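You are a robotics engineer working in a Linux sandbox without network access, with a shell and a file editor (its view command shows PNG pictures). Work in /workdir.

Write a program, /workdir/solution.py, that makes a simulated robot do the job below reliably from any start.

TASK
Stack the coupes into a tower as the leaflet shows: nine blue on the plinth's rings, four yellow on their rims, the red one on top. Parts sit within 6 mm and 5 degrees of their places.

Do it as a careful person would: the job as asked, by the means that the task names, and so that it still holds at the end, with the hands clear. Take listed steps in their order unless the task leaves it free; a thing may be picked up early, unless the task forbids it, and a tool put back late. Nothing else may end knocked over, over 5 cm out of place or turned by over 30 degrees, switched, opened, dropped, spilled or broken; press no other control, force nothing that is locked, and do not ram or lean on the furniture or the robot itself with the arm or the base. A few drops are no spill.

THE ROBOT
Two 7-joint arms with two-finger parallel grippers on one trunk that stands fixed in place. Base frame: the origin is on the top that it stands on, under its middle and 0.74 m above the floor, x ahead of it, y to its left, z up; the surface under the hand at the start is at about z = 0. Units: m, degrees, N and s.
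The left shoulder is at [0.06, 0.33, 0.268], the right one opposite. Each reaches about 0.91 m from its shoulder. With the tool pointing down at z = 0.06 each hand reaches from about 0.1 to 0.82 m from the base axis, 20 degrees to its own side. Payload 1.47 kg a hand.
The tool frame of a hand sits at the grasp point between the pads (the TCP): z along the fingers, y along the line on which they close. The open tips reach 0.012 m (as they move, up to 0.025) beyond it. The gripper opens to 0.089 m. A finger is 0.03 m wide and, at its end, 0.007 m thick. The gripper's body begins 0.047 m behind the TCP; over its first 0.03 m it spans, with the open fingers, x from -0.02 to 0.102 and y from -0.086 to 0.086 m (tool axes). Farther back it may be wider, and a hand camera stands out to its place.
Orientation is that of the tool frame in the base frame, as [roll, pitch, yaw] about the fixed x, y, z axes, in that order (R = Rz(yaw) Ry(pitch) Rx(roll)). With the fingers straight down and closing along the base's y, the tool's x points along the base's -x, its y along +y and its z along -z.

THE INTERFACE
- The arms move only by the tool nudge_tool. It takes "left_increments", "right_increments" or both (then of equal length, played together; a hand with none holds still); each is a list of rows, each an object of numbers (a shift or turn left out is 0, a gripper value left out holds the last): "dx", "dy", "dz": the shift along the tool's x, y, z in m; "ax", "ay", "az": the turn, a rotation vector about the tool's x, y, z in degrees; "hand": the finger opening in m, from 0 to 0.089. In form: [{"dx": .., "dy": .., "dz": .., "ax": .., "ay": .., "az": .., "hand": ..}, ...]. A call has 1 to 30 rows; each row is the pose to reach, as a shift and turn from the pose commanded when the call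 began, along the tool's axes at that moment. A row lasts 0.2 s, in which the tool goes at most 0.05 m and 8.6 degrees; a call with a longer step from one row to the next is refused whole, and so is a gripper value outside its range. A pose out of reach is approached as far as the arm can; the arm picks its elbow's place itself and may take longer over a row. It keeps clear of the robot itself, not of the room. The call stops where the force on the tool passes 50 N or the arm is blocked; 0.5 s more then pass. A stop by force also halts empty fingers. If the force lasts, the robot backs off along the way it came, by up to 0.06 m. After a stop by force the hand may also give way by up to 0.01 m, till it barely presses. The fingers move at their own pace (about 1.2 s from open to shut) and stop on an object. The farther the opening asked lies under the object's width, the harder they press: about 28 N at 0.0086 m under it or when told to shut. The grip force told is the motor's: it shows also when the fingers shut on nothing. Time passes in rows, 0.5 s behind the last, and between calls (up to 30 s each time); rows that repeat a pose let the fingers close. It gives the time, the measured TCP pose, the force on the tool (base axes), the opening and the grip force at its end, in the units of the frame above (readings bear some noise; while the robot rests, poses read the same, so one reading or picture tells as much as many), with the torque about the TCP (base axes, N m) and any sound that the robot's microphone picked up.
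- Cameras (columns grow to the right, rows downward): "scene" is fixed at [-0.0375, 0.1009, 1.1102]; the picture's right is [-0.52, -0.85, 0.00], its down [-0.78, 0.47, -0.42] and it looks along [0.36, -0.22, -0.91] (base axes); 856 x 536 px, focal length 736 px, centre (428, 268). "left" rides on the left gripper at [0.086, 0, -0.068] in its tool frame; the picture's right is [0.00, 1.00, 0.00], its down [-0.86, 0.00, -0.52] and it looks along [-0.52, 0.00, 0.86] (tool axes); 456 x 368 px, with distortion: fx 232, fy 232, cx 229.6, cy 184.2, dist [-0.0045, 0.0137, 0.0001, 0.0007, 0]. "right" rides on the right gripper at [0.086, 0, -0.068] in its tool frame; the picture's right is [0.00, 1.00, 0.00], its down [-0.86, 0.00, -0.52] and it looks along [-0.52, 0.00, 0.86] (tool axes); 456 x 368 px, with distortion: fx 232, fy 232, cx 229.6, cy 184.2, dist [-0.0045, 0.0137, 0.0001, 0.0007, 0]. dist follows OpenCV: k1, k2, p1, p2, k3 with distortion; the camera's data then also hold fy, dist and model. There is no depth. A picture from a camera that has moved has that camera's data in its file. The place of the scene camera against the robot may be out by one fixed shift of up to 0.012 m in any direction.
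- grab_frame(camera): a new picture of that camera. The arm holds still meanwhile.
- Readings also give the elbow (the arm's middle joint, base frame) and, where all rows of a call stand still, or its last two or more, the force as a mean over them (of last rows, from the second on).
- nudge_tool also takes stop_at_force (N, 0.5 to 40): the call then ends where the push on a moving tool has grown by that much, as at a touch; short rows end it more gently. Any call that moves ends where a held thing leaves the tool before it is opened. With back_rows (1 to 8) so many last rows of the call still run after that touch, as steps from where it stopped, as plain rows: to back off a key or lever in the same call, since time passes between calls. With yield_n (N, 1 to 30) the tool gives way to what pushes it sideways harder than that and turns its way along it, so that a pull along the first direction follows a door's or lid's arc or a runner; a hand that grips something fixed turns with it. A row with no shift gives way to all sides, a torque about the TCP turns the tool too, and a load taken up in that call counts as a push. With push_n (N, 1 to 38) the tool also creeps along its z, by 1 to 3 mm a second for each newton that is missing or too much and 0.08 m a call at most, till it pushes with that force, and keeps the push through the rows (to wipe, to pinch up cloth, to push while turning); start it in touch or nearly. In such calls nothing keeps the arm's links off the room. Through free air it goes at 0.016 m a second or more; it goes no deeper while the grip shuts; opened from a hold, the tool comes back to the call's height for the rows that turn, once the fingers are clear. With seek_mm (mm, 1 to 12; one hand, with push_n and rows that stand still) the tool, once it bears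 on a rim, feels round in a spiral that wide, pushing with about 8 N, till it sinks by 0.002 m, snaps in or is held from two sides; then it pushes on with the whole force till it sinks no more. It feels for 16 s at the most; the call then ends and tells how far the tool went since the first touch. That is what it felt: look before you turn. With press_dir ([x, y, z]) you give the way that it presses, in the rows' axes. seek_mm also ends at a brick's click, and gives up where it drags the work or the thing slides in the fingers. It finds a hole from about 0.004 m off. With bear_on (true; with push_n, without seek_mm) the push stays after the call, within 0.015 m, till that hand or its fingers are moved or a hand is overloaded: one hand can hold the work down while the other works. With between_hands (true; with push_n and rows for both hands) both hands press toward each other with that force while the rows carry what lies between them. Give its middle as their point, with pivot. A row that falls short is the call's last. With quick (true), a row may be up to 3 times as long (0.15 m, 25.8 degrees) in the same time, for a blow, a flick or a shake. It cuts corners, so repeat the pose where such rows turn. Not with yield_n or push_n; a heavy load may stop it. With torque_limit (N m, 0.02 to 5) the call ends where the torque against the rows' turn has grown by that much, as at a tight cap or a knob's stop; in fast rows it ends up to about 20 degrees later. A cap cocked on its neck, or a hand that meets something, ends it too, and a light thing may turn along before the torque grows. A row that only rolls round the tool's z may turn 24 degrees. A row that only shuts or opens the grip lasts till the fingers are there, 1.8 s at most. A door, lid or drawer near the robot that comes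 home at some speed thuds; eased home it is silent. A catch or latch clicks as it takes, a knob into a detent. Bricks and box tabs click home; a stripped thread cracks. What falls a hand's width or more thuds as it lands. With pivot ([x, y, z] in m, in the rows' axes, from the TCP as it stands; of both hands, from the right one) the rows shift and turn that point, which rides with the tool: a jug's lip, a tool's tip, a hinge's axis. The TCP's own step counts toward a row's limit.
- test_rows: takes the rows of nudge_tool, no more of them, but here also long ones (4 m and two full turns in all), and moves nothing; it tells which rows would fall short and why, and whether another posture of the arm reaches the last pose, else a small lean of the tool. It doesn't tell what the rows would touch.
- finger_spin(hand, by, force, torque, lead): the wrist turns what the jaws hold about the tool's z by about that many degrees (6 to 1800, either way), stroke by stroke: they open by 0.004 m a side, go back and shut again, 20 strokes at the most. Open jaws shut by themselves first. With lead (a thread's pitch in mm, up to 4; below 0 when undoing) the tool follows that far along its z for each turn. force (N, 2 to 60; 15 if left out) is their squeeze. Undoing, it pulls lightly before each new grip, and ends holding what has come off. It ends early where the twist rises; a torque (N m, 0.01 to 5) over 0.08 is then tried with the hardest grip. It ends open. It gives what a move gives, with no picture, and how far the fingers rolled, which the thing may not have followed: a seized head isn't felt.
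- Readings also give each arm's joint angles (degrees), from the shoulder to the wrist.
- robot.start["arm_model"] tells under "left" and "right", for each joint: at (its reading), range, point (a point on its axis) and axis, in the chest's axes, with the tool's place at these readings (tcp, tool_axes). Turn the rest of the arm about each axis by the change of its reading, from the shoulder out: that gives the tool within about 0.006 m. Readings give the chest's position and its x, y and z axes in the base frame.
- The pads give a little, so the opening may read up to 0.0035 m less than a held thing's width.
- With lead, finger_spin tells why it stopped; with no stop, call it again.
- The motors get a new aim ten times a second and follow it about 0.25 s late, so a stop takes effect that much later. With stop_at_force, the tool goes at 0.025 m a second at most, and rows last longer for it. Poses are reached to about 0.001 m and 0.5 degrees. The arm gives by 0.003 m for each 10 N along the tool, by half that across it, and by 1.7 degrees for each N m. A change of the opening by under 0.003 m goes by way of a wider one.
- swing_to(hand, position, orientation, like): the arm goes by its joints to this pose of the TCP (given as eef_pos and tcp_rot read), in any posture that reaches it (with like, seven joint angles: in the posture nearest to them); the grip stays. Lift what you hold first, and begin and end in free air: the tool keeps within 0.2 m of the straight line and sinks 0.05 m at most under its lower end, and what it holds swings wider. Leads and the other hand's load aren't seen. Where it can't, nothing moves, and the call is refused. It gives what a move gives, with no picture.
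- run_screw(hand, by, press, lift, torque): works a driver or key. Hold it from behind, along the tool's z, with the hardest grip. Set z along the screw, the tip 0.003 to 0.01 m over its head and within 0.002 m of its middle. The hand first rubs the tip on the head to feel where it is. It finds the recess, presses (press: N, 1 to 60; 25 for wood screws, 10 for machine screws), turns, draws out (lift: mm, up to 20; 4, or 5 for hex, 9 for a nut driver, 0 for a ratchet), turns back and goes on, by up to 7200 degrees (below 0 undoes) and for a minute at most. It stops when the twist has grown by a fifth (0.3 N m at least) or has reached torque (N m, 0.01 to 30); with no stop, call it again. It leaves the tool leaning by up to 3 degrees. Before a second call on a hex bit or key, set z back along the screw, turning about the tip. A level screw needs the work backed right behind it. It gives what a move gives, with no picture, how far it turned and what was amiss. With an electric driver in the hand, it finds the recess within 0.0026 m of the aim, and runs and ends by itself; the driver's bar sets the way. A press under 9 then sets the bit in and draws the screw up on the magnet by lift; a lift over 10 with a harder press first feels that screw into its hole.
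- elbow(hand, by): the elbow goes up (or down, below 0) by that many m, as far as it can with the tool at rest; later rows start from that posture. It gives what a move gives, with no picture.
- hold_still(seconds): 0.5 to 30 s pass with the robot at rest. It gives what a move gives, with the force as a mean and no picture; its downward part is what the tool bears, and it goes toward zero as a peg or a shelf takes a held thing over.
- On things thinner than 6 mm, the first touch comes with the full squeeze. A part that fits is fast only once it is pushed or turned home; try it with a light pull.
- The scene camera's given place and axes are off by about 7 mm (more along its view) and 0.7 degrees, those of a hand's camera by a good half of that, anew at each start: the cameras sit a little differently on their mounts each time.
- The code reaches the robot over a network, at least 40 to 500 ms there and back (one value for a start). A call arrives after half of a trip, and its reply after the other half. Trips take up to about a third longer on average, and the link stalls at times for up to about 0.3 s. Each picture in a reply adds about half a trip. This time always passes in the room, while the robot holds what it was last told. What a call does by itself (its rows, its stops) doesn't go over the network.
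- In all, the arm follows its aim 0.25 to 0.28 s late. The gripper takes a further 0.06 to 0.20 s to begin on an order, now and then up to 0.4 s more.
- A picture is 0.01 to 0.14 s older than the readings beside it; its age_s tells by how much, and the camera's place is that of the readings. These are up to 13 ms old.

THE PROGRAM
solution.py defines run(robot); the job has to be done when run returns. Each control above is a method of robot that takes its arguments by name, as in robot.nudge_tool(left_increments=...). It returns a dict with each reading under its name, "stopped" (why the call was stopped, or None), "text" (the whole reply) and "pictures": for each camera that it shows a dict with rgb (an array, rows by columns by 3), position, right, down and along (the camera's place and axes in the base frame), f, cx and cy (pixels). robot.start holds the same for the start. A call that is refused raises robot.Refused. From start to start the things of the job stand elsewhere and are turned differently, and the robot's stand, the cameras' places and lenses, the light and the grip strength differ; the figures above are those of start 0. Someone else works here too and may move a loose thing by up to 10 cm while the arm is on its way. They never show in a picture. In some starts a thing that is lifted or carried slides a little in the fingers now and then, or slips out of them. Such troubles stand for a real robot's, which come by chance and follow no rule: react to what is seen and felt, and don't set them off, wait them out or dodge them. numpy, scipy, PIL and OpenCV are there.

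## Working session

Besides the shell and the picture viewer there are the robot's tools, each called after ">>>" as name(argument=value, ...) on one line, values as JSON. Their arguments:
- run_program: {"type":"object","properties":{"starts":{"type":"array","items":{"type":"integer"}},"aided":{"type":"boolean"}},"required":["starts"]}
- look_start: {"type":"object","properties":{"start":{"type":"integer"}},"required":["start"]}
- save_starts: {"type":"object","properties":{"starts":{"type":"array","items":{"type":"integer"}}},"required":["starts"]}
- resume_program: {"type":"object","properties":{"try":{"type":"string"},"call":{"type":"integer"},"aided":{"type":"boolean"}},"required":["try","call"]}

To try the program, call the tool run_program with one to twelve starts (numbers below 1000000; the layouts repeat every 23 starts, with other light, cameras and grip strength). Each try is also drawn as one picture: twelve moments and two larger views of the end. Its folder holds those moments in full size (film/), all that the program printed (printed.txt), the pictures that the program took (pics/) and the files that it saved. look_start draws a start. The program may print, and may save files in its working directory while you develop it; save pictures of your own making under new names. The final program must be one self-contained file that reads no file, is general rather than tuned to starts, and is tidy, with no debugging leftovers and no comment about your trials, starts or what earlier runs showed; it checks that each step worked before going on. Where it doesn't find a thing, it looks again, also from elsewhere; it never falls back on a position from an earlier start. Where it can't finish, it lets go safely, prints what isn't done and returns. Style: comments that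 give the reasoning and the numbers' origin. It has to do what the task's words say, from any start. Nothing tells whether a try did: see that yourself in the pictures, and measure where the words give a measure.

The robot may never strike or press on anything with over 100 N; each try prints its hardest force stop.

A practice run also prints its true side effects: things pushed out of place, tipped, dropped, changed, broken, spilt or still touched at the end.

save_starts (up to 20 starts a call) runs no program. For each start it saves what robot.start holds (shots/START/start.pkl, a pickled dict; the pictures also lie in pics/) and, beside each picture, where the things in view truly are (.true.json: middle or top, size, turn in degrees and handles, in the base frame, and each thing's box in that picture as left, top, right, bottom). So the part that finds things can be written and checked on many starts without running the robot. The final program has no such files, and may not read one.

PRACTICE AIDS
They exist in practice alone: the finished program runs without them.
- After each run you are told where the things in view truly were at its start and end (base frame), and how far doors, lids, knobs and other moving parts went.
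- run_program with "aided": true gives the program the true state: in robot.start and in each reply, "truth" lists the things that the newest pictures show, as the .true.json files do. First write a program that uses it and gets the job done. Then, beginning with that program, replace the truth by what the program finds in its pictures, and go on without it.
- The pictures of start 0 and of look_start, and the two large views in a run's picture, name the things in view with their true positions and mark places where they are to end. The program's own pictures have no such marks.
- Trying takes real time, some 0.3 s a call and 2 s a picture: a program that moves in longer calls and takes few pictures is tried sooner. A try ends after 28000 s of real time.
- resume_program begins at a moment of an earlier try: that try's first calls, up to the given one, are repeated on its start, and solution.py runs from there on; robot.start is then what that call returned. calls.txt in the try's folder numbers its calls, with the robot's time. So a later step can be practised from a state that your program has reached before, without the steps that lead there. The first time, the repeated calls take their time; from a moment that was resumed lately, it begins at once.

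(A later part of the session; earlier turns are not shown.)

>>> run_program(starts=[153,141,160,161,162,166,167,169,172,173,179,180], aided=true)

```text
start 153: the program ran to its end; ended at 589 s after 388 calls; force stops 0; side effects: none; picture: runs/018_start153/film.png
truly, at the start (base frame, m): slate plinth middle [0.294, -0.018, 0.006], turned -90.0 degrees; blue coupe middle [0.446, 0.195, 0.039], turned 55.0 degrees; blue coupe middle [0.034, -0.123, 0.039], turned 176.0 degrees; blue coupe middle [0.33, -0.375, 0.039], turned -77.0 degrees; blue coupe middle [0.212, 0.339, 0.039], turned -96.0 degrees; blue coupe middle [0.341, -0.281, 0.039], turned 147.0 degrees; blue coupe middle [0.221, 0.196, 0.039], turned -22.0 degrees; blue coupe middle [0.149, -0.258, 0.039], turned -66.0 degrees; blue coupe middle [0.461, 0.078, 0.039], turned 27.0 degrees; blue coupe middle [0.446, -0.426, 0.039], turned 180.0 degrees; yellow coupe middle [0.316, 0.244, 0.039], turned 105.0 degrees; yellow coupe middle [0.247, -0.195, 0.039], turned 121.0 degrees; yellow coupe middle [0.212, 0.444, 0.039], turned -159.0 degrees; yellow coupe middle [0.481, -0.166, 0.039], turned 173.0 degrees; red coupe middle [0.139, 0.025, 0.039], turned -165.0 degrees; leaflet middle [0.625, 0.058, 0.133], turned -90.0 degrees
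truly, at the end (base frame, m): slate plinth middle [0.294, -0.018, 0.006], turned -90.0 degrees; blue coupe middle [0.231, -0.08, 0.051], turned 10.0 degrees; blue coupe middle [0.292, -0.017, 0.051], turned 94.0 degrees; blue coupe middle [0.354, -0.017, 0.051], turned -23.0 degrees; blue coupe middle [0.355, -0.079, 0.051], turned -124.0 degrees; blue coupe middle [0.292, 0.046, 0.051], turned 150.0 degrees; blue coupe middle [0.231, -0.018, 0.051], turned -43.0 degrees; blue coupe middle [0.355, 0.045, 0.051], turned -30.0 degrees; blue coupe middle [0.232, 0.044, 0.051], turned 0.0 degrees; blue coupe middle [0.293, -0.078, 0.051], turned -121.0 degrees; yellow coupe middle [0.263, -0.049, 0.129], turned 79.0 degrees; yellow coupe middle [0.261, 0.014, 0.129], turned 26.0 degrees; yellow coupe middle [0.325, -0.049, 0.129], turned 104.0 degrees; yellow coupe middle [0.322, 0.014, 0.129], turned -149.0 degrees; red coupe middle [0.294, -0.018, 0.207], turned 120.0 degrees
The tower stands.

start 141: the program ran to its end; ended at 721 s after 477 calls; force stops 0; side effects: none; picture: runs/018_start141/film.png
truly, at the start (base frame, m): slate plinth middle [0.223, -0.096, 0.006], turned -78.0 degrees; blue coupe middle [0.389, 0.161, 0.039], turned -10.0 degrees; blue coupe middle [0.423, -0.151, 0.039], turned -73.0 degrees; blue coupe middle [0.572, -0.347, 0.039], turned 170.0 degrees; blue coupe middle [0.231, 0.098, 0.039], turned -52.0 degrees; blue coupe middle [0.213, -0.322, 0.039], turned 125.0 degrees; blue coupe middle [0.282, 0.259, 0.039], turned 60.0 degrees; blue coupe middle [0.308, -0.29, 0.039], turned 119.0 degrees; blue coupe middle [0.417, -0.029, 0.039], turned -70.0 degrees; blue coupe middle [0.388, -0.515, 0.039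], turned -130.0 degrees; yellow coupe middle [0.141, 0.154, 0.039], turned 15.0 degrees; yellow coupe middle [0.412, -0.387, 0.039], turned -6.0 degrees; yellow coupe middle [0.483, 0.244, 0.039], turned 164.0 degrees; red coupe middle [0.391, 0.258, 0.039], turned 133.0 degrees; leaflet middle [0.593, -0.07, 0.133], turned -84.0 degrees
truly, at the end (base frame, m): slate plinth middle [0.223, -0.096, 0.006], turned -78.0 degrees; blue coupe middle [0.282, -0.085, 0.051], turned 103.0 degrees; blue coupe middle [0.234, -0.158, 0.051], turned -57.0 degrees; blue coupe middle [0.162, -0.109, 0.051], turned -26.0 degrees; blue coupe middle [0.221, -0.097, 0.051], turned 60.0 degrees; blue coupe middle [0.268, -0.025, 0.051], turned 170.0 degrees; blue coupe middle [0.208, -0.038, 0.051], turned 15.0 degrees; blue coupe middle [0.296, -0.144, 0.051], turned 152.0 degrees; blue coupe middle [0.175, -0.17, 0.051], turned -68.0 degrees; blue coupe middle [0.148, -0.049, 0.051], turned -29.0 degrees; yellow coupe middle [0.246, -0.059, 0.129], turned 21.0 degrees; yellow coupe middle [0.199, -0.133, 0.129], turned 45.0 degrees; yellow coupe middle [0.259, -0.121, 0.129], turned -148.0 degrees; yellow coupe middle [0.186, -0.073, 0.129], turned 175.0 degrees; red coupe middle [0.222, -0.097, 0.207], turned -158.0 degrees
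Trouble: the blue coupe slipped out.
Trouble: the yellow coupe is not where it was seen.
The tower stands.

start 160: the program ran to its end; ended at 894 s after 520 calls; force stops 0; side effects: none; picture: runs/018_start160/film.png
truly, at the start (base frame, m): slate plinth middle [0.261, -0.004, 0.006], turned 178.0 degrees; blue coupe middle [0.102, 0.163, 0.039], turned -35.0 degrees; blue coupe middle [0.147, -0.18, 0.039], turned 76.0 degrees; blue coupe middle [0.271, -0.173, 0.039], turned -66.0 degrees; blue coupe middle [0.27, 0.294, 0.039], turned -63.0 degrees; blue coupe middle [0.53, -0.287, 0.039], turned 90.0 degrees; blue coupe middle [0.321, 0.421, 0.039], turned 7.0 degrees; blue coupe middle [0.361, -0.313, 0.039], turned -25.0 degrees; blue coupe middle [0.44, 0.167, 0.039], turned 152.0 degrees; blue coupe middle [0.201, -0.323, 0.039], turned 151.0 degrees; yellow coupe middle [0.195, 0.184, 0.039], turned 31.0 degrees; yellow coupe middle [0.196, -0.41, 0.039], turned 174.0 degrees; yellow coupe middle [0.418, 0.356, 0.039], turned 57.0 degrees; yellow coupe middle [0.431, -0.033, 0.039], turned 31.0 degrees; red coupe middle [0.351, 0.193, 0.039], turned 173.0 degrees; leaflet middle [0.603, 0.041, 0.133], turned -92.0 degrees
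truly, at the end (base frame, m): slate plinth middle [0.261, -0.004, 0.006], turned 178.0 degrees; blue coupe middle [0.321, -0.006, 0.051], turned -8.0 degrees; blue coupe middle [0.257, -0.065, 0.051], turned 74.0 degrees; blue coupe middle [0.197, -0.001, 0.051], turned -30.0 degrees; blue coupe middle [0.199, 0.059, 0.051], turned 85.0 degrees; blue coupe middle [0.261, 0.057, 0.051], turned 148.0 degrees; blue coupe middle [0.319, -0.069, 0.051], turned 28.0 degrees; blue coupe middle [0.26, -0.005, 0.051], turned 30.0 degrees; blue coupe middle [0.196, -0.064, 0.051], turned 158.0 degrees; blue coupe middle [0.324, 0.056, 0.051], turned 178.0 degrees; yellow coupe middle [0.293, 0.026, 0.129], turned 13.0 degrees; yellow coupe middle [0.23, 0.027, 0.129], turned -83.0 degrees; yellow coupe middle [0.227, -0.034, 0.129], turned -7.0 degrees; yellow coupe middle [0.291, -0.035, 0.129], turned 56.0 degrees; red coupe middle [0.26, -0.004, 0.207], turned -119.0 degrees
Trouble: the blue coupe slipped out.
Trouble: the blue coupe slipped out.
The tower stands.

start 161: the program ran to its end; ended at 777 s after 499 calls; force stops 0; side effects: none; picture: runs/018_start161/film.png
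truly, at the start (base frame, m): slate plinth middle [0.379, -0.195, 0.006], turned -2.0 degrees; blue coupe middle [0.221, 0.147, 0.039], turned -99.0 degrees; blue coupe middle [0.279, -0.388, 0.039], turned -149.0 degrees; blue coupe middle [0.519, -0.61, 0.039], turned 161.0 degrees; blue coupe middle [0.247, 0.039, 0.039], turned 114.0 degrees; blue coupe middle [0.451, -0.449, 0.039], turned -106.0 degrees; blue coupe middle [0.46, 0.186, 0.039], turned 1.0 degrees; blue coupe middle [0.398, -0.612, 0.039], turned 76.0 degrees; blue coupe middle [0.43, 0.021, 0.039], turned -46.0 degrees; blue coupe middle [0.081, -0.202, 0.039], turned 173.0 degrees; yellow coupe middle [0.112, -0.112, 0.039], turned -83.0 degrees; yellow coupe middle [0.351, 0.187, 0.039], turned -130.0 degrees; yellow coupe middle [0.4, -0.353, 0.039], turned -172.0 degrees; red coupe middle [0.209, -0.226, 0.039], turned -87.0 degrees; leaflet middle [0.608, -0.188, 0.133], turned -90.0 degrees
truly, at the end (base frame, m): slate plinth middle [0.379, -0.195, 0.006], turned -2.0 degrees; blue coupe middle [0.381, -0.135, 0.051], turned -67.0 degrees; blue coupe middle [0.376, -0.258, 0.051], turned -123.0 degrees; blue coupe middle [0.44, -0.199, 0.051], turned -141.0 degrees; blue coupe middle [0.319, -0.13, 0.051], turned 79.0 degrees; blue coupe middle [0.438, -0.259, 0.051], turned -76.0 degrees; blue coupe middle [0.443, -0.138, 0.051], turned -41.0 degrees; blue coupe middle [0.379, -0.194, 0.051], turned 144.0 degrees; blue coupe middle [0.317, -0.191, 0.051], turned -62.0 degrees; blue coupe middle [0.314, -0.254, 0.051], turned 74.0 degrees; yellow coupe middle [0.408, -0.228, 0.129], turned -132.0 degrees; yellow coupe middle [0.35, -0.162, 0.129], turned 36.0 degrees; yellow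 coupe middle [0.412, -0.166, 0.129], turned -122.0 degrees; yellow coupe middle [0.346, -0.225, 0.129], turned 159.0 degrees; red coupe middle [0.38, -0.195, 0.207], turned -75.0 degrees
Trouble: there is no room for the coupe as it is held now.
The tower stands.

start 162: the program ran to its end; ended at 826 s after 460 calls; force stops 0; side effects: none; picture: runs/018_start162/film.png
truly, at the start (base frame, m): slate plinth middle [0.254, -0.153, 0.006], turned 84.0 degrees; blue coupe middle [0.324, 0.057, 0.039], turned -152.0 degrees; blue coupe middle [0.254, -0.361, 0.039], turned 116.0 degrees; blue coupe middle [0.435, -0.676, 0.039], turned -54.0 degrees; blue coupe middle [0.153, 0.179, 0.039], turned -118.0 degrees; blue coupe middle [0.407, -0.478, 0.039], turned -48.0 degrees; blue coupe middle [0.345, 0.16, 0.039], turned 28.0 degrees; blue coupe middle [0.533, -0.539, 0.039], turned -29.0 degrees; blue coupe middle [0.444, -0.032, 0.039], turned -67.0 degrees; blue coupe middle [0.155, -0.487, 0.039], turned 9.0 degrees; yellow coupe middle [0.181, 0.045, 0.039], turned 25.0 degrees; yellow coupe middle [0.264, -0.602, 0.039], turned 122.0 degrees; yellow coupe middle [0.595, 0.108, 0.039], turned 73.0 degrees; yellow coupe middle [0.321, -0.45, 0.039], turned -88.0 degrees; red coupe middle [0.444, -0.135, 0.039], turned -62.0 degrees; leaflet middle [0.609, -0.217, 0.133], turned -91.0 degrees
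truly, at the end (base frame, m): slate plinth middle [0.254, -0.153, 0.006], turned 84.0 degrees; blue coupe middle [0.185, -0.209, 0.051], turned -66.0 degrees; blue coupe middle [0.32, -0.097, 0.051], turned 164.0 degrees; blue coupe middle [0.313, -0.158, 0.051], turned 3.0 degrees; blue coupe middle [0.258, -0.092, 0.051], turned -68.0 degrees; blue coupe middle [0.197, -0.086, 0.051], turned 29.0 degrees; blue coupe middle [0.246, -0.214, 0.051], turned -21.0 degrees; blue coupe middle [0.253, -0.153, 0.051], turned 50.0 degrees; blue coupe middle [0.309, -0.22, 0.051], turned -89.0 degrees; blue coupe middle [0.191, -0.147, 0.051], turned -4.0 degrees; yellow coupe middle [0.226, -0.119, 0.129], turned -6.0 degrees; yellow coupe middle [0.281, -0.187, 0.129], turned -145.0 degrees; yellow coupe middle [0.287, -0.126, 0.129], turned 25.0 degrees; yellow coupe middle [0.22, -0.18, 0.129], turned -24.0 degrees; red coupe middle [0.255, -0.152, 0.207], turned -49.0 degrees
Trouble: the blue coupe slipped out.
Trouble: the yellow coupe slipped out.
The tower stands.

start 166: the program ran to its end; ended at 567 s after 389 calls; force stops 0; side effects: none; picture: runs/018_start166/film.png
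truly, at the start (base frame, m): slate plinth middle [0.205, 0.142, 0.006], turned -169.0 degrees; blue coupe middle [0.269, 0.327, 0.039], turned -43.0 degrees; blue coupe middle [0.424, 0.047, 0.039], turned 61.0 degrees; blue coupe middle [0.357, -0.284, 0.039], turned 92.0 degrees; blue coupe middle [0.498, 0.379, 0.039], turned 165.0 degrees; blue coupe middle [0.376, -0.189, 0.039], turned -173.0 degrees; blue coupe middle [0.392, 0.332, 0.039], turned -113.0 degrees; blue coupe middle [0.355, -0.074, 0.039], turned 9.0 degrees; blue coupe middle [0.449, 0.215, 0.039], turned -117.0 degrees; blue coupe middle [0.112, -0.146, 0.039], turned -158.0 degrees; yellow coupe middle [0.316, 0.436, 0.039], turned 21.0 degrees; yellow coupe middle [0.235, -0.239, 0.039], turned 81.0 degrees; yellow coupe middle [0.492, 0.492, 0.039], turned -95.0 degrees; yellow coupe middle [0.242, -0.156, 0.039], turned -6.0 degrees; red coupe middle [0.172, 0.385, 0.039], turned 69.0 degrees; leaflet middle [0.617, 0.095, 0.133], turned -90.0 degrees
truly, at the end (base frame, m): slate plinth middle [0.205, 0.142, 0.006], turned -169.0 degrees; blue coupe middle [0.144, 0.128, 0.051], turned -92.0 degrees; blue coupe middle [0.156, 0.068, 0.051], turned 36.0 degrees; blue coupe middle [0.252, 0.216, 0.051], turned 156.0 degrees; blue coupe middle [0.264, 0.155, 0.051], turned 109.0 degrees; blue coupe middle [0.191, 0.203, 0.051], turned -125.0 degrees; blue coupe middle [0.216, 0.081, 0.051], turned -163.0 degrees; blue coupe middle [0.13, 0.191, 0.051], turned 41.0 degrees; blue coupe middle [0.204, 0.141, 0.051], turned -135.0 degrees; blue coupe middle [0.277, 0.093, 0.051], turned 118.0 degrees; yellow coupe middle [0.168, 0.165, 0.129], turned -64.0 degrees; yellow coupe middle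 [0.241, 0.117, 0.129], turned 121.0 degrees; yellow coupe middle [0.182, 0.104, 0.129], turned -179.0 degrees; yellow coupe middle [0.229, 0.179, 0.129], turned -84.0 degrees; red coupe middle [0.205, 0.141, 0.207], turned -70.0 degrees
The tower stands.

start 167: the program ran to its end; ended at 657 s after 429 calls; force stops 0; side effects: none; picture: runs/018_start167/film.png
truly, at the start (base frame, m): slate plinth middle [0.225, 0.137, 0.006], turned 3.0 degrees; blue coupe middle [0.356, 0.443, 0.039], turned -153.0 degrees; blue coupe middle [0.427, -0.286, 0.039], turned 89.0 degrees; blue coupe middle [0.368, -0.142, 0.039], turned 0.0 degrees; blue coupe middle [0.401, 0.567, 0.039], turned 43.0 degrees; blue coupe middle [0.343, -0.047, 0.039], turned -164.0 degrees; blue coupe middle [0.348, 0.355, 0.039], turned -7.0 degrees; blue coupe middle [0.234, -0.083, 0.039], turned 161.0 degrees; blue coupe middle [0.19, 0.326, 0.039], turned 146.0 degrees; blue coupe middle [0.117, -0.129, 0.039], turned 53.0 degrees; yellow coupe middle [0.236, 0.471, 0.039], turned 129.0 degrees; yellow coupe middle [0.137, -0.231, 0.039], turned -44.0 degrees; yellow coupe middle [0.455, 0.401, 0.039], turned -96.0 degrees; yellow coupe middle [0.446, 0.139, 0.039], turned 24.0 degrees; red coupe middle [0.444, -0.011, 0.039], turned 26.0 degrees; leaflet middle [0.609, 0.1, 0.133], turned -90.0 degrees
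truly, at the end (base frame, m): slate plinth middle [0.225, 0.137, 0.006], turned 3.0 degrees; blue coupe middle [0.223, 0.199, 0.051], turned 145.0 degrees; blue coupe middle [0.284, 0.142, 0.051], turned 151.0 degrees; blue coupe middle [0.225, 0.137, 0.051], turned 32.0 degrees; blue coupe middle [0.284, 0.203, 0.051], turned -19.0 degrees; blue coupe middle [0.159, 0.197, 0.051], turned -176.0 degrees; blue coupe middle [0.166, 0.073, 0.051], turned -85.0 degrees; blue coupe middle [0.162, 0.134, 0.051], turned -163.0 degrees; blue coupe middle [0.288, 0.08, 0.051], turned 99.0 degrees; blue coupe middle [0.226, 0.074, 0.051], turned 49.0 degrees; yellow coupe middle [0.194, 0.104, 0.129], turned 33.0 degrees; yellow coupe middle [0.255, 0.108, 0.129], turned -139.0 degrees; yellow coupe middle [0.254, 0.17, 0.129], turned -148.0 degrees; yellow coupe middle [0.192, 0.166, 0.129], turned -53.0 degrees; red coupe middle [0.226, 0.139, 0.207], turned 10.0 degrees
Trouble: the coupe met something on its way in.
The tower stands.

start 169: the program ran to its end; ended at 617 s after 404 calls; force stops 0; side effects: none; picture: runs/018_start169/film.png
truly, at the start (base frame, m): slate plinth middle [0.224, -0.134, 0.006], turned -83.0 degrees; blue coupe middle [0.096, 0.036, 0.039], turned -95.0 degrees; blue coupe middle [0.397, -0.552, 0.039], turned -36.0 degrees; blue coupe middle [0.343, -0.399, 0.039], turned 48.0 degrees; blue coupe middle [0.391, 0.141, 0.039], turned 127.0 degrees; blue coupe middle [0.346, -0.304, 0.039], turned -2.0 degrees; blue coupe middle [0.152, 0.237, 0.039], turned -138.0 degrees; blue coupe middle [0.302, -0.581, 0.039], turned -22.0 degrees; blue coupe middle [0.236, 0.093, 0.039], turned 24.0 degrees;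 yellow coupe middle [0.259, 0.243, 0.039], turned -63.0 degrees; yellow coupe middle [0.394, -0.052, 0.039], turned -155.0 degrees; yellow coupe middle [0.433, -0.432, 0.039], turned -179.0 degrees; red coupe middle [0.392, -0.163, 0.039], turned 18.0 degrees; leaflet middle [0.569, -0.173, 0.133], turned -88.0 degrees
truly, at the end (base frame, m): slate plinth middle [0.224, -0.134, 0.006], turned -83.0 degrees; blue coupe middle [0.168, -0.204, 0.051], turned -65.0 degrees; blue coupe middle [0.214, -0.074, 0.051], turned 50.0 degrees; blue coupe middle [0.153, -0.082, 0.051], turned 119.0 degrees; blue coupe middle [0.16, -0.143, 0.051], turned 89.0 degrees; blue coupe middle [0.284, -0.128, 0.051], turned 45.0 degrees; blue coupe middle [0.221, -0.136, 0.051], turned -167.0 degrees; blue coupe middle [0.276, -0.066, 0.051], turned 77.0 degrees; blue coupe middle [0.229, -0.197, 0.051], turned 8.0 degrees; blue coupe middle [0.291, -0.189, 0.051], turned 130.0 degrees; yellow coupe middle [0.256, -0.162, 0.129], turned 13.0 degrees; yellow coupe middle [0.25, -0.101, 0.129], turned 43.0 degrees; yellow coupe middle [0.196, -0.168, 0.129], turned -157.0 degrees; yellow coupe middle [0.188, -0.108, 0.129], turned -111.0 degrees; red coupe middle [0.223, -0.134, 0.207], turned 29.0 degrees
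Trouble: the blue coupe is not where it was seen.
The tower stands.

start 172: the program ran to its end; ended at 619 s after 427 calls; force stops 0; side effects: none; picture: runs/018_start172/film.png
truly, at the start (base frame, m): slate plinth middle [0.296, -0.149, 0.006], turned -87.0 degrees; blue coupe middle [0.293, 0.077, 0.039], turned 93.0 degrees; blue coupe middle [0.118, -0.229, 0.039], turned 152.0 degrees; blue coupe middle [0.386, -0.59, 0.039], turned -116.0 degrees; blue coupe middle [0.147, 0.103, 0.039], turned 25.0 degrees; blue coupe middle [0.301, -0.422, 0.039], turned -95.0 degrees; blue coupe middle [0.284, 0.216, 0.039], turned 88.0 degrees; blue coupe middle [0.276, -0.543, 0.039], turned -167.0 degrees; blue coupe middle [0.534, 0.215, 0.039], turned 36.0 degrees; yellow coupe middle [0.415, 0.163, 0.039], turned 44.0 degrees; yellow coupe middle [0.309, -0.319, 0.039], turned -134.0 degrees; yellow coupe middle [0.455, 0.044, 0.039], turned -102.0 degrees; yellow coupe middle [0.405, -0.439, 0.039], turned 138.0 degrees; red coupe middle [0.459, -0.144, 0.039], turned 115.0 degrees; leaflet middle [0.609, -0.15, 0.133], turned -90.0 degrees
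truly, at the end (base frame, m): slate plinth middle [0.296, -0.149, 0.006], turned -87.0 degrees; blue coupe middle [0.356, -0.146, 0.051], turned 65.0 degrees; blue coupe middle [0.231, -0.09, 0.051], turned 79.0 degrees; blue coupe middle [0.232, -0.152, 0.051], turned -29.0 degrees; blue coupe middle [0.235, -0.213, 0.051], turned 21.0 degrees; blue coupe middle [0.292, -0.088, 0.051], turned -27.0 degrees; blue coupe middle [0.297, -0.211, 0.051], turned 41.0 degrees; blue coupe middle [0.354, -0.085, 0.051], turned -75.0 degrees; blue coupe middle [0.36, -0.209, 0.051], turned -8.0 degrees; blue coupe middle [0.294, -0.149, 0.051], turned -6.0 degrees; yellow coupe middle [0.327, -0.179, 0.129], turned 28.0 degrees; yellow coupe middle [0.263, -0.12, 0.129], turned 111.0 degrees; yellow coupe middle [0.266, -0.18, 0.129], turned -98.0 degrees; yellow coupe middle [0.325, -0.116, 0.129], turned -157.0 degrees; red coupe middle [0.296, -0.15, 0.207], turned 33.0 degrees
The tower stands.

start 173: the program ran to its end; ended at 2592 s after 1591 calls; force stops 0; side effects: none; picture: runs/018_start173/film.png
truly, at the start (base frame, m): slate plinth middle [0.295, -0.2, 0.006], turned -90.0 degrees; blue coupe middle [0.268, 0.039, 0.039], turned -10.0 degrees; blue coupe middle [0.216, -0.387, 0.039], turned 29.0 degrees; blue coupe middle [0.527, 0.091, 0.039], turned 4.0 degrees; blue coupe middle [0.398, -0.355, 0.039], turned 82.0 degrees; blue coupe middle [0.314, 0.164, 0.039], turned 114.0 degrees; blue coupe middle [0.312, -0.472, 0.039], turned -98.0 degrees; blue coupe middle [0.184, 0.16, 0.039], turned 105.0 degrees; blue coupe middle [0.407, -0.482, 0.039], turned 73.0 degrees; yellow coupe middle [0.159, -0.022, 0.039],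 turned 25.0 degrees; yellow coupe middle [0.46, -0.126, 0.039], turned 179.0 degrees; yellow coupe middle [0.429, 0.136, 0.039], turned -172.0 degrees; yellow coupe middle [0.467, -0.25, 0.039], turned -4.0 degrees; red coupe middle [0.377, -0.02, 0.039], turned 90.0 degrees; leaflet middle [0.619, -0.19, 0.133], turned -92.0 degrees
truly, at the end (base frame, m): slate plinth middle [0.295, -0.2, 0.006], turned -90.0 degrees; blue coupe middle [0.357, -0.198, 0.051], turned -40.0 degrees; blue coupe middle [0.294, -0.197, 0.051], turned -38.0 degrees; blue coupe middle [0.294, -0.136, 0.051], turned 26.0 degrees; blue coupe middle [0.351, -0.561, 0.039], turned -144.0 degrees; blue coupe middle [0.232, -0.136, 0.051], turned 132.0 degrees; blue coupe middle [0.26, -0.02, 0.039], turned 57.0 degrees; blue coupe middle [0.357, -0.137, 0.051], turned -39.0 degrees; blue coupe middle [0.32, -0.41, 0.039], turned 43.0 degrees; blue coupe middle [0.233, -0.198, 0.051], turned 126.0 degrees; yellow coupe middle [0.159, -0.022, 0.039], turned 25.0 degrees; yellow coupe middle [0.46, -0.126, 0.039], turned 179.0 degrees; yellow coupe middle [0.429, 0.136, 0.039], turned -172.0 degrees; yellow coupe middle [0.467, -0.25, 0.039], turned -4.0 degrees; red coupe middle [0.377, -0.02, 0.039], turned 90.0 degrees
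Trouble: the fingers did not close on a bowl.
Not done: blue at [-1.0, -1.0], blue at [0.0, -1.0], blue at [1.0, -1.0], yellow at [-0.5, -0.5], yellow at [-0.5, 0.5], yellow at [0.5, -0.5], yellow at [0.5, 0.5], red at [0.0, 0.0].

start 179: the program ran to its end; ended at 644 s after 432 calls; force stops 0; side effects: none; picture: runs/018_start179/film.png
truly, at the start (base frame, m): slate plinth middle [0.371, 0.088, 0.006], turned 83.0 degrees; blue coupe middle [0.28, 0.334, 0.039], turned -80.0 degrees; blue coupe middle [0.515, -0.246, 0.039], turned -32.0 degrees; blue coupe middle [0.237, -0.382, 0.039], turned 129.0 degrees; blue coupe middle [0.068, 0.194, 0.039], turned -39.0 degrees; blue coupe middle [0.105, 0.032, 0.039], turned 103.0 degrees; blue coupe middle [0.421, 0.303, 0.039], turned -133.0 degrees; blue coupe middle [0.288, -0.128, 0.039], turned -109.0 degrees; blue coupe middle [0.499, 0.464, 0.039], turned -102.0 degrees; blue coupe middle [0.163, -0.26, 0.039], turned 124.0 degrees; yellow coupe middle [0.259, 0.446, 0.039], turned 80.0 degrees; yellow coupe middle [0.109, -0.108, 0.039], turned -150.0 degrees; yellow coupe middle [0.395, 0.393, 0.039], turned -105.0 degrees; yellow coupe middle [0.378, -0.16, 0.039], turned 73.0 degrees; red coupe middle [0.194, 0.265, 0.039], turned -32.0 degrees; leaflet middle [0.612, 0.114, 0.133], turned -93.0 degrees
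truly, at the end (base frame, m): slate plinth middle [0.371, 0.088, 0.006], turned 83.0 degrees; blue coupe middle [0.376, 0.149, 0.051], turned -102.0 degrees; blue coupe middle [0.316, 0.156, 0.051], turned 25.0 degrees; blue coupe middle [0.369, 0.088, 0.051], turned -162.0 degrees; blue coupe middle [0.423, 0.019, 0.051], turned 130.0 degrees; blue coupe middle [0.363, 0.025, 0.051], turned 118.0 degrees; blue coupe middle [0.43, 0.08, 0.051], turned -166.0 degrees; blue coupe middle [0.3, 0.033, 0.051], turned -98.0 degrees; blue coupe middle [0.438, 0.141, 0.051], turned -141.0 degrees; blue coupe middle [0.308, 0.095, 0.051], turned 53.0 degrees; yellow coupe middle [0.396, 0.053, 0.129], turned 13.0 degrees; yellow coupe middle [0.404, 0.113, 0.129], turned -103.0 degrees; yellow coupe middle [0.335, 0.06, 0.129], turned -168.0 degrees; yellow coupe middle [0.343, 0.122, 0.129], turned 98.0 degrees; red coupe middle [0.371, 0.088, 0.207], turned 19.0 degrees
The tower stands.

start 180: the program ran to its end; ended at 739 s after 315 calls; force stops 0; side effects: none; picture: runs/018_start180/film.png
truly, at the start (base frame, m): slate plinth middle [0.219, 0.028, 0.006], turned -94.0 degrees; blue coupe middle [0.205, 0.338, 0.039], turned -129.0 degrees; blue coupe middle [0.362, -0.289, 0.039], turned -129.0 degrees; blue coupe middle [0.508, 0.275, 0.039], turned -143.0 degrees; blue coupe middle [0.183, -0.183, 0.039], turned 150.0 degrees; blue coupe middle [0.377, 0.325, 0.039], turned 16.0 degrees; blue coupe middle [0.33, -0.462, 0.039], turned -17.0 degrees; blue coupe middle [0.37, -0.172, 0.039], turned 100.0 degrees; blue coupe middle [0.207, -0.28, 0.039], turned 44.0 degrees; yellow coupe middle [0.141, 0.22, 0.039], turned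 129.0 degrees; yellow coupe middle [0.429, -0.515, 0.039], turned 27.0 degrees; yellow coupe middle [0.296, 0.228, 0.039], turned 50.0 degrees; yellow coupe middle [0.219, -0.381, 0.039], turned 159.0 degrees; red coupe middle [0.457, -0.067, 0.039], turned 44.0 degrees; leaflet middle [0.621, -0.154, 0.133], turned -90.0 degrees
truly, at the end (base frame, m): slate plinth middle [0.219, 0.028, 0.006], turned -94.0 degrees; blue coupe middle [0.222, 0.089, 0.051], turned -105.0 degrees; blue coupe middle [0.024, -0.452, 0.039], turned 156.0 degrees; blue coupe middle [0.156, 0.032, 0.051], turned -64.0 degrees; blue coupe middle [0.277, -0.038, 0.051], turned 160.0 degrees; blue coupe middle [0.219, 0.027, 0.051], turned 163.0 degrees; blue coupe middle [0.216, -0.034, 0.051], turned 28.0 degrees; blue coupe middle [0.161, 0.094, 0.051], turned 81.0 degrees; blue coupe middle [0.153, -0.03, 0.051], turned -109.0 degrees; blue coupe middle [0.281, 0.023, 0.051], turned 56.0 degrees; yellow coupe middle [0.411, 0.22, 0.039], turned 166.0 degrees; yellow coupe middle [0.429, -0.515, 0.039], turned 27.0 degrees; yellow coupe middle [0.38, 0.311, 0.039], turned 70.0 degrees; yellow coupe middle [0.23, -0.53, 0.039], turned 159.0 degrees; red coupe middle [0.457, -0.067, 0.039], turned 44.0 degrees
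Trouble: the blue coupe is not where it was seen.
Not done: blue at [1.0, 1.0], yellow at [-0.5, -0.5], yellow at [-0.5, 0.5], yellow at [0.5, -0.5], yellow at [0.5, 0.5], red at [0.0, 0.0].
```

```bash
cd /workdir; cat /tmp/f.out | tail -60; ls runs | tail -30; wc -l dev/p*.py
```

```text
014_start127
014_start128
014_start133
014_start134
014_start135
014_start136
016_start140
017_start128
017_start141
017_start142
017_start145
017_start147
017_start148
017_start152
017_start153
017_start154
017_start155
017_start160
018_start141
018_start153
018_start160
018_start161
018_start162
018_start166
018_start167
018_start169
018_start172
018_start173
018_start179
018_start180
   568 dev/p1_vision.py
   333 dev/p2_arm.py
   396 dev/p3_scene.py
   627 dev/p4_job.py
    20 dev/pr1.py
    18 dev/pr2.py
    48 dev/pr3.py
    29 dev/pr4.py
    45 dev/prof.py
  2084 total
```

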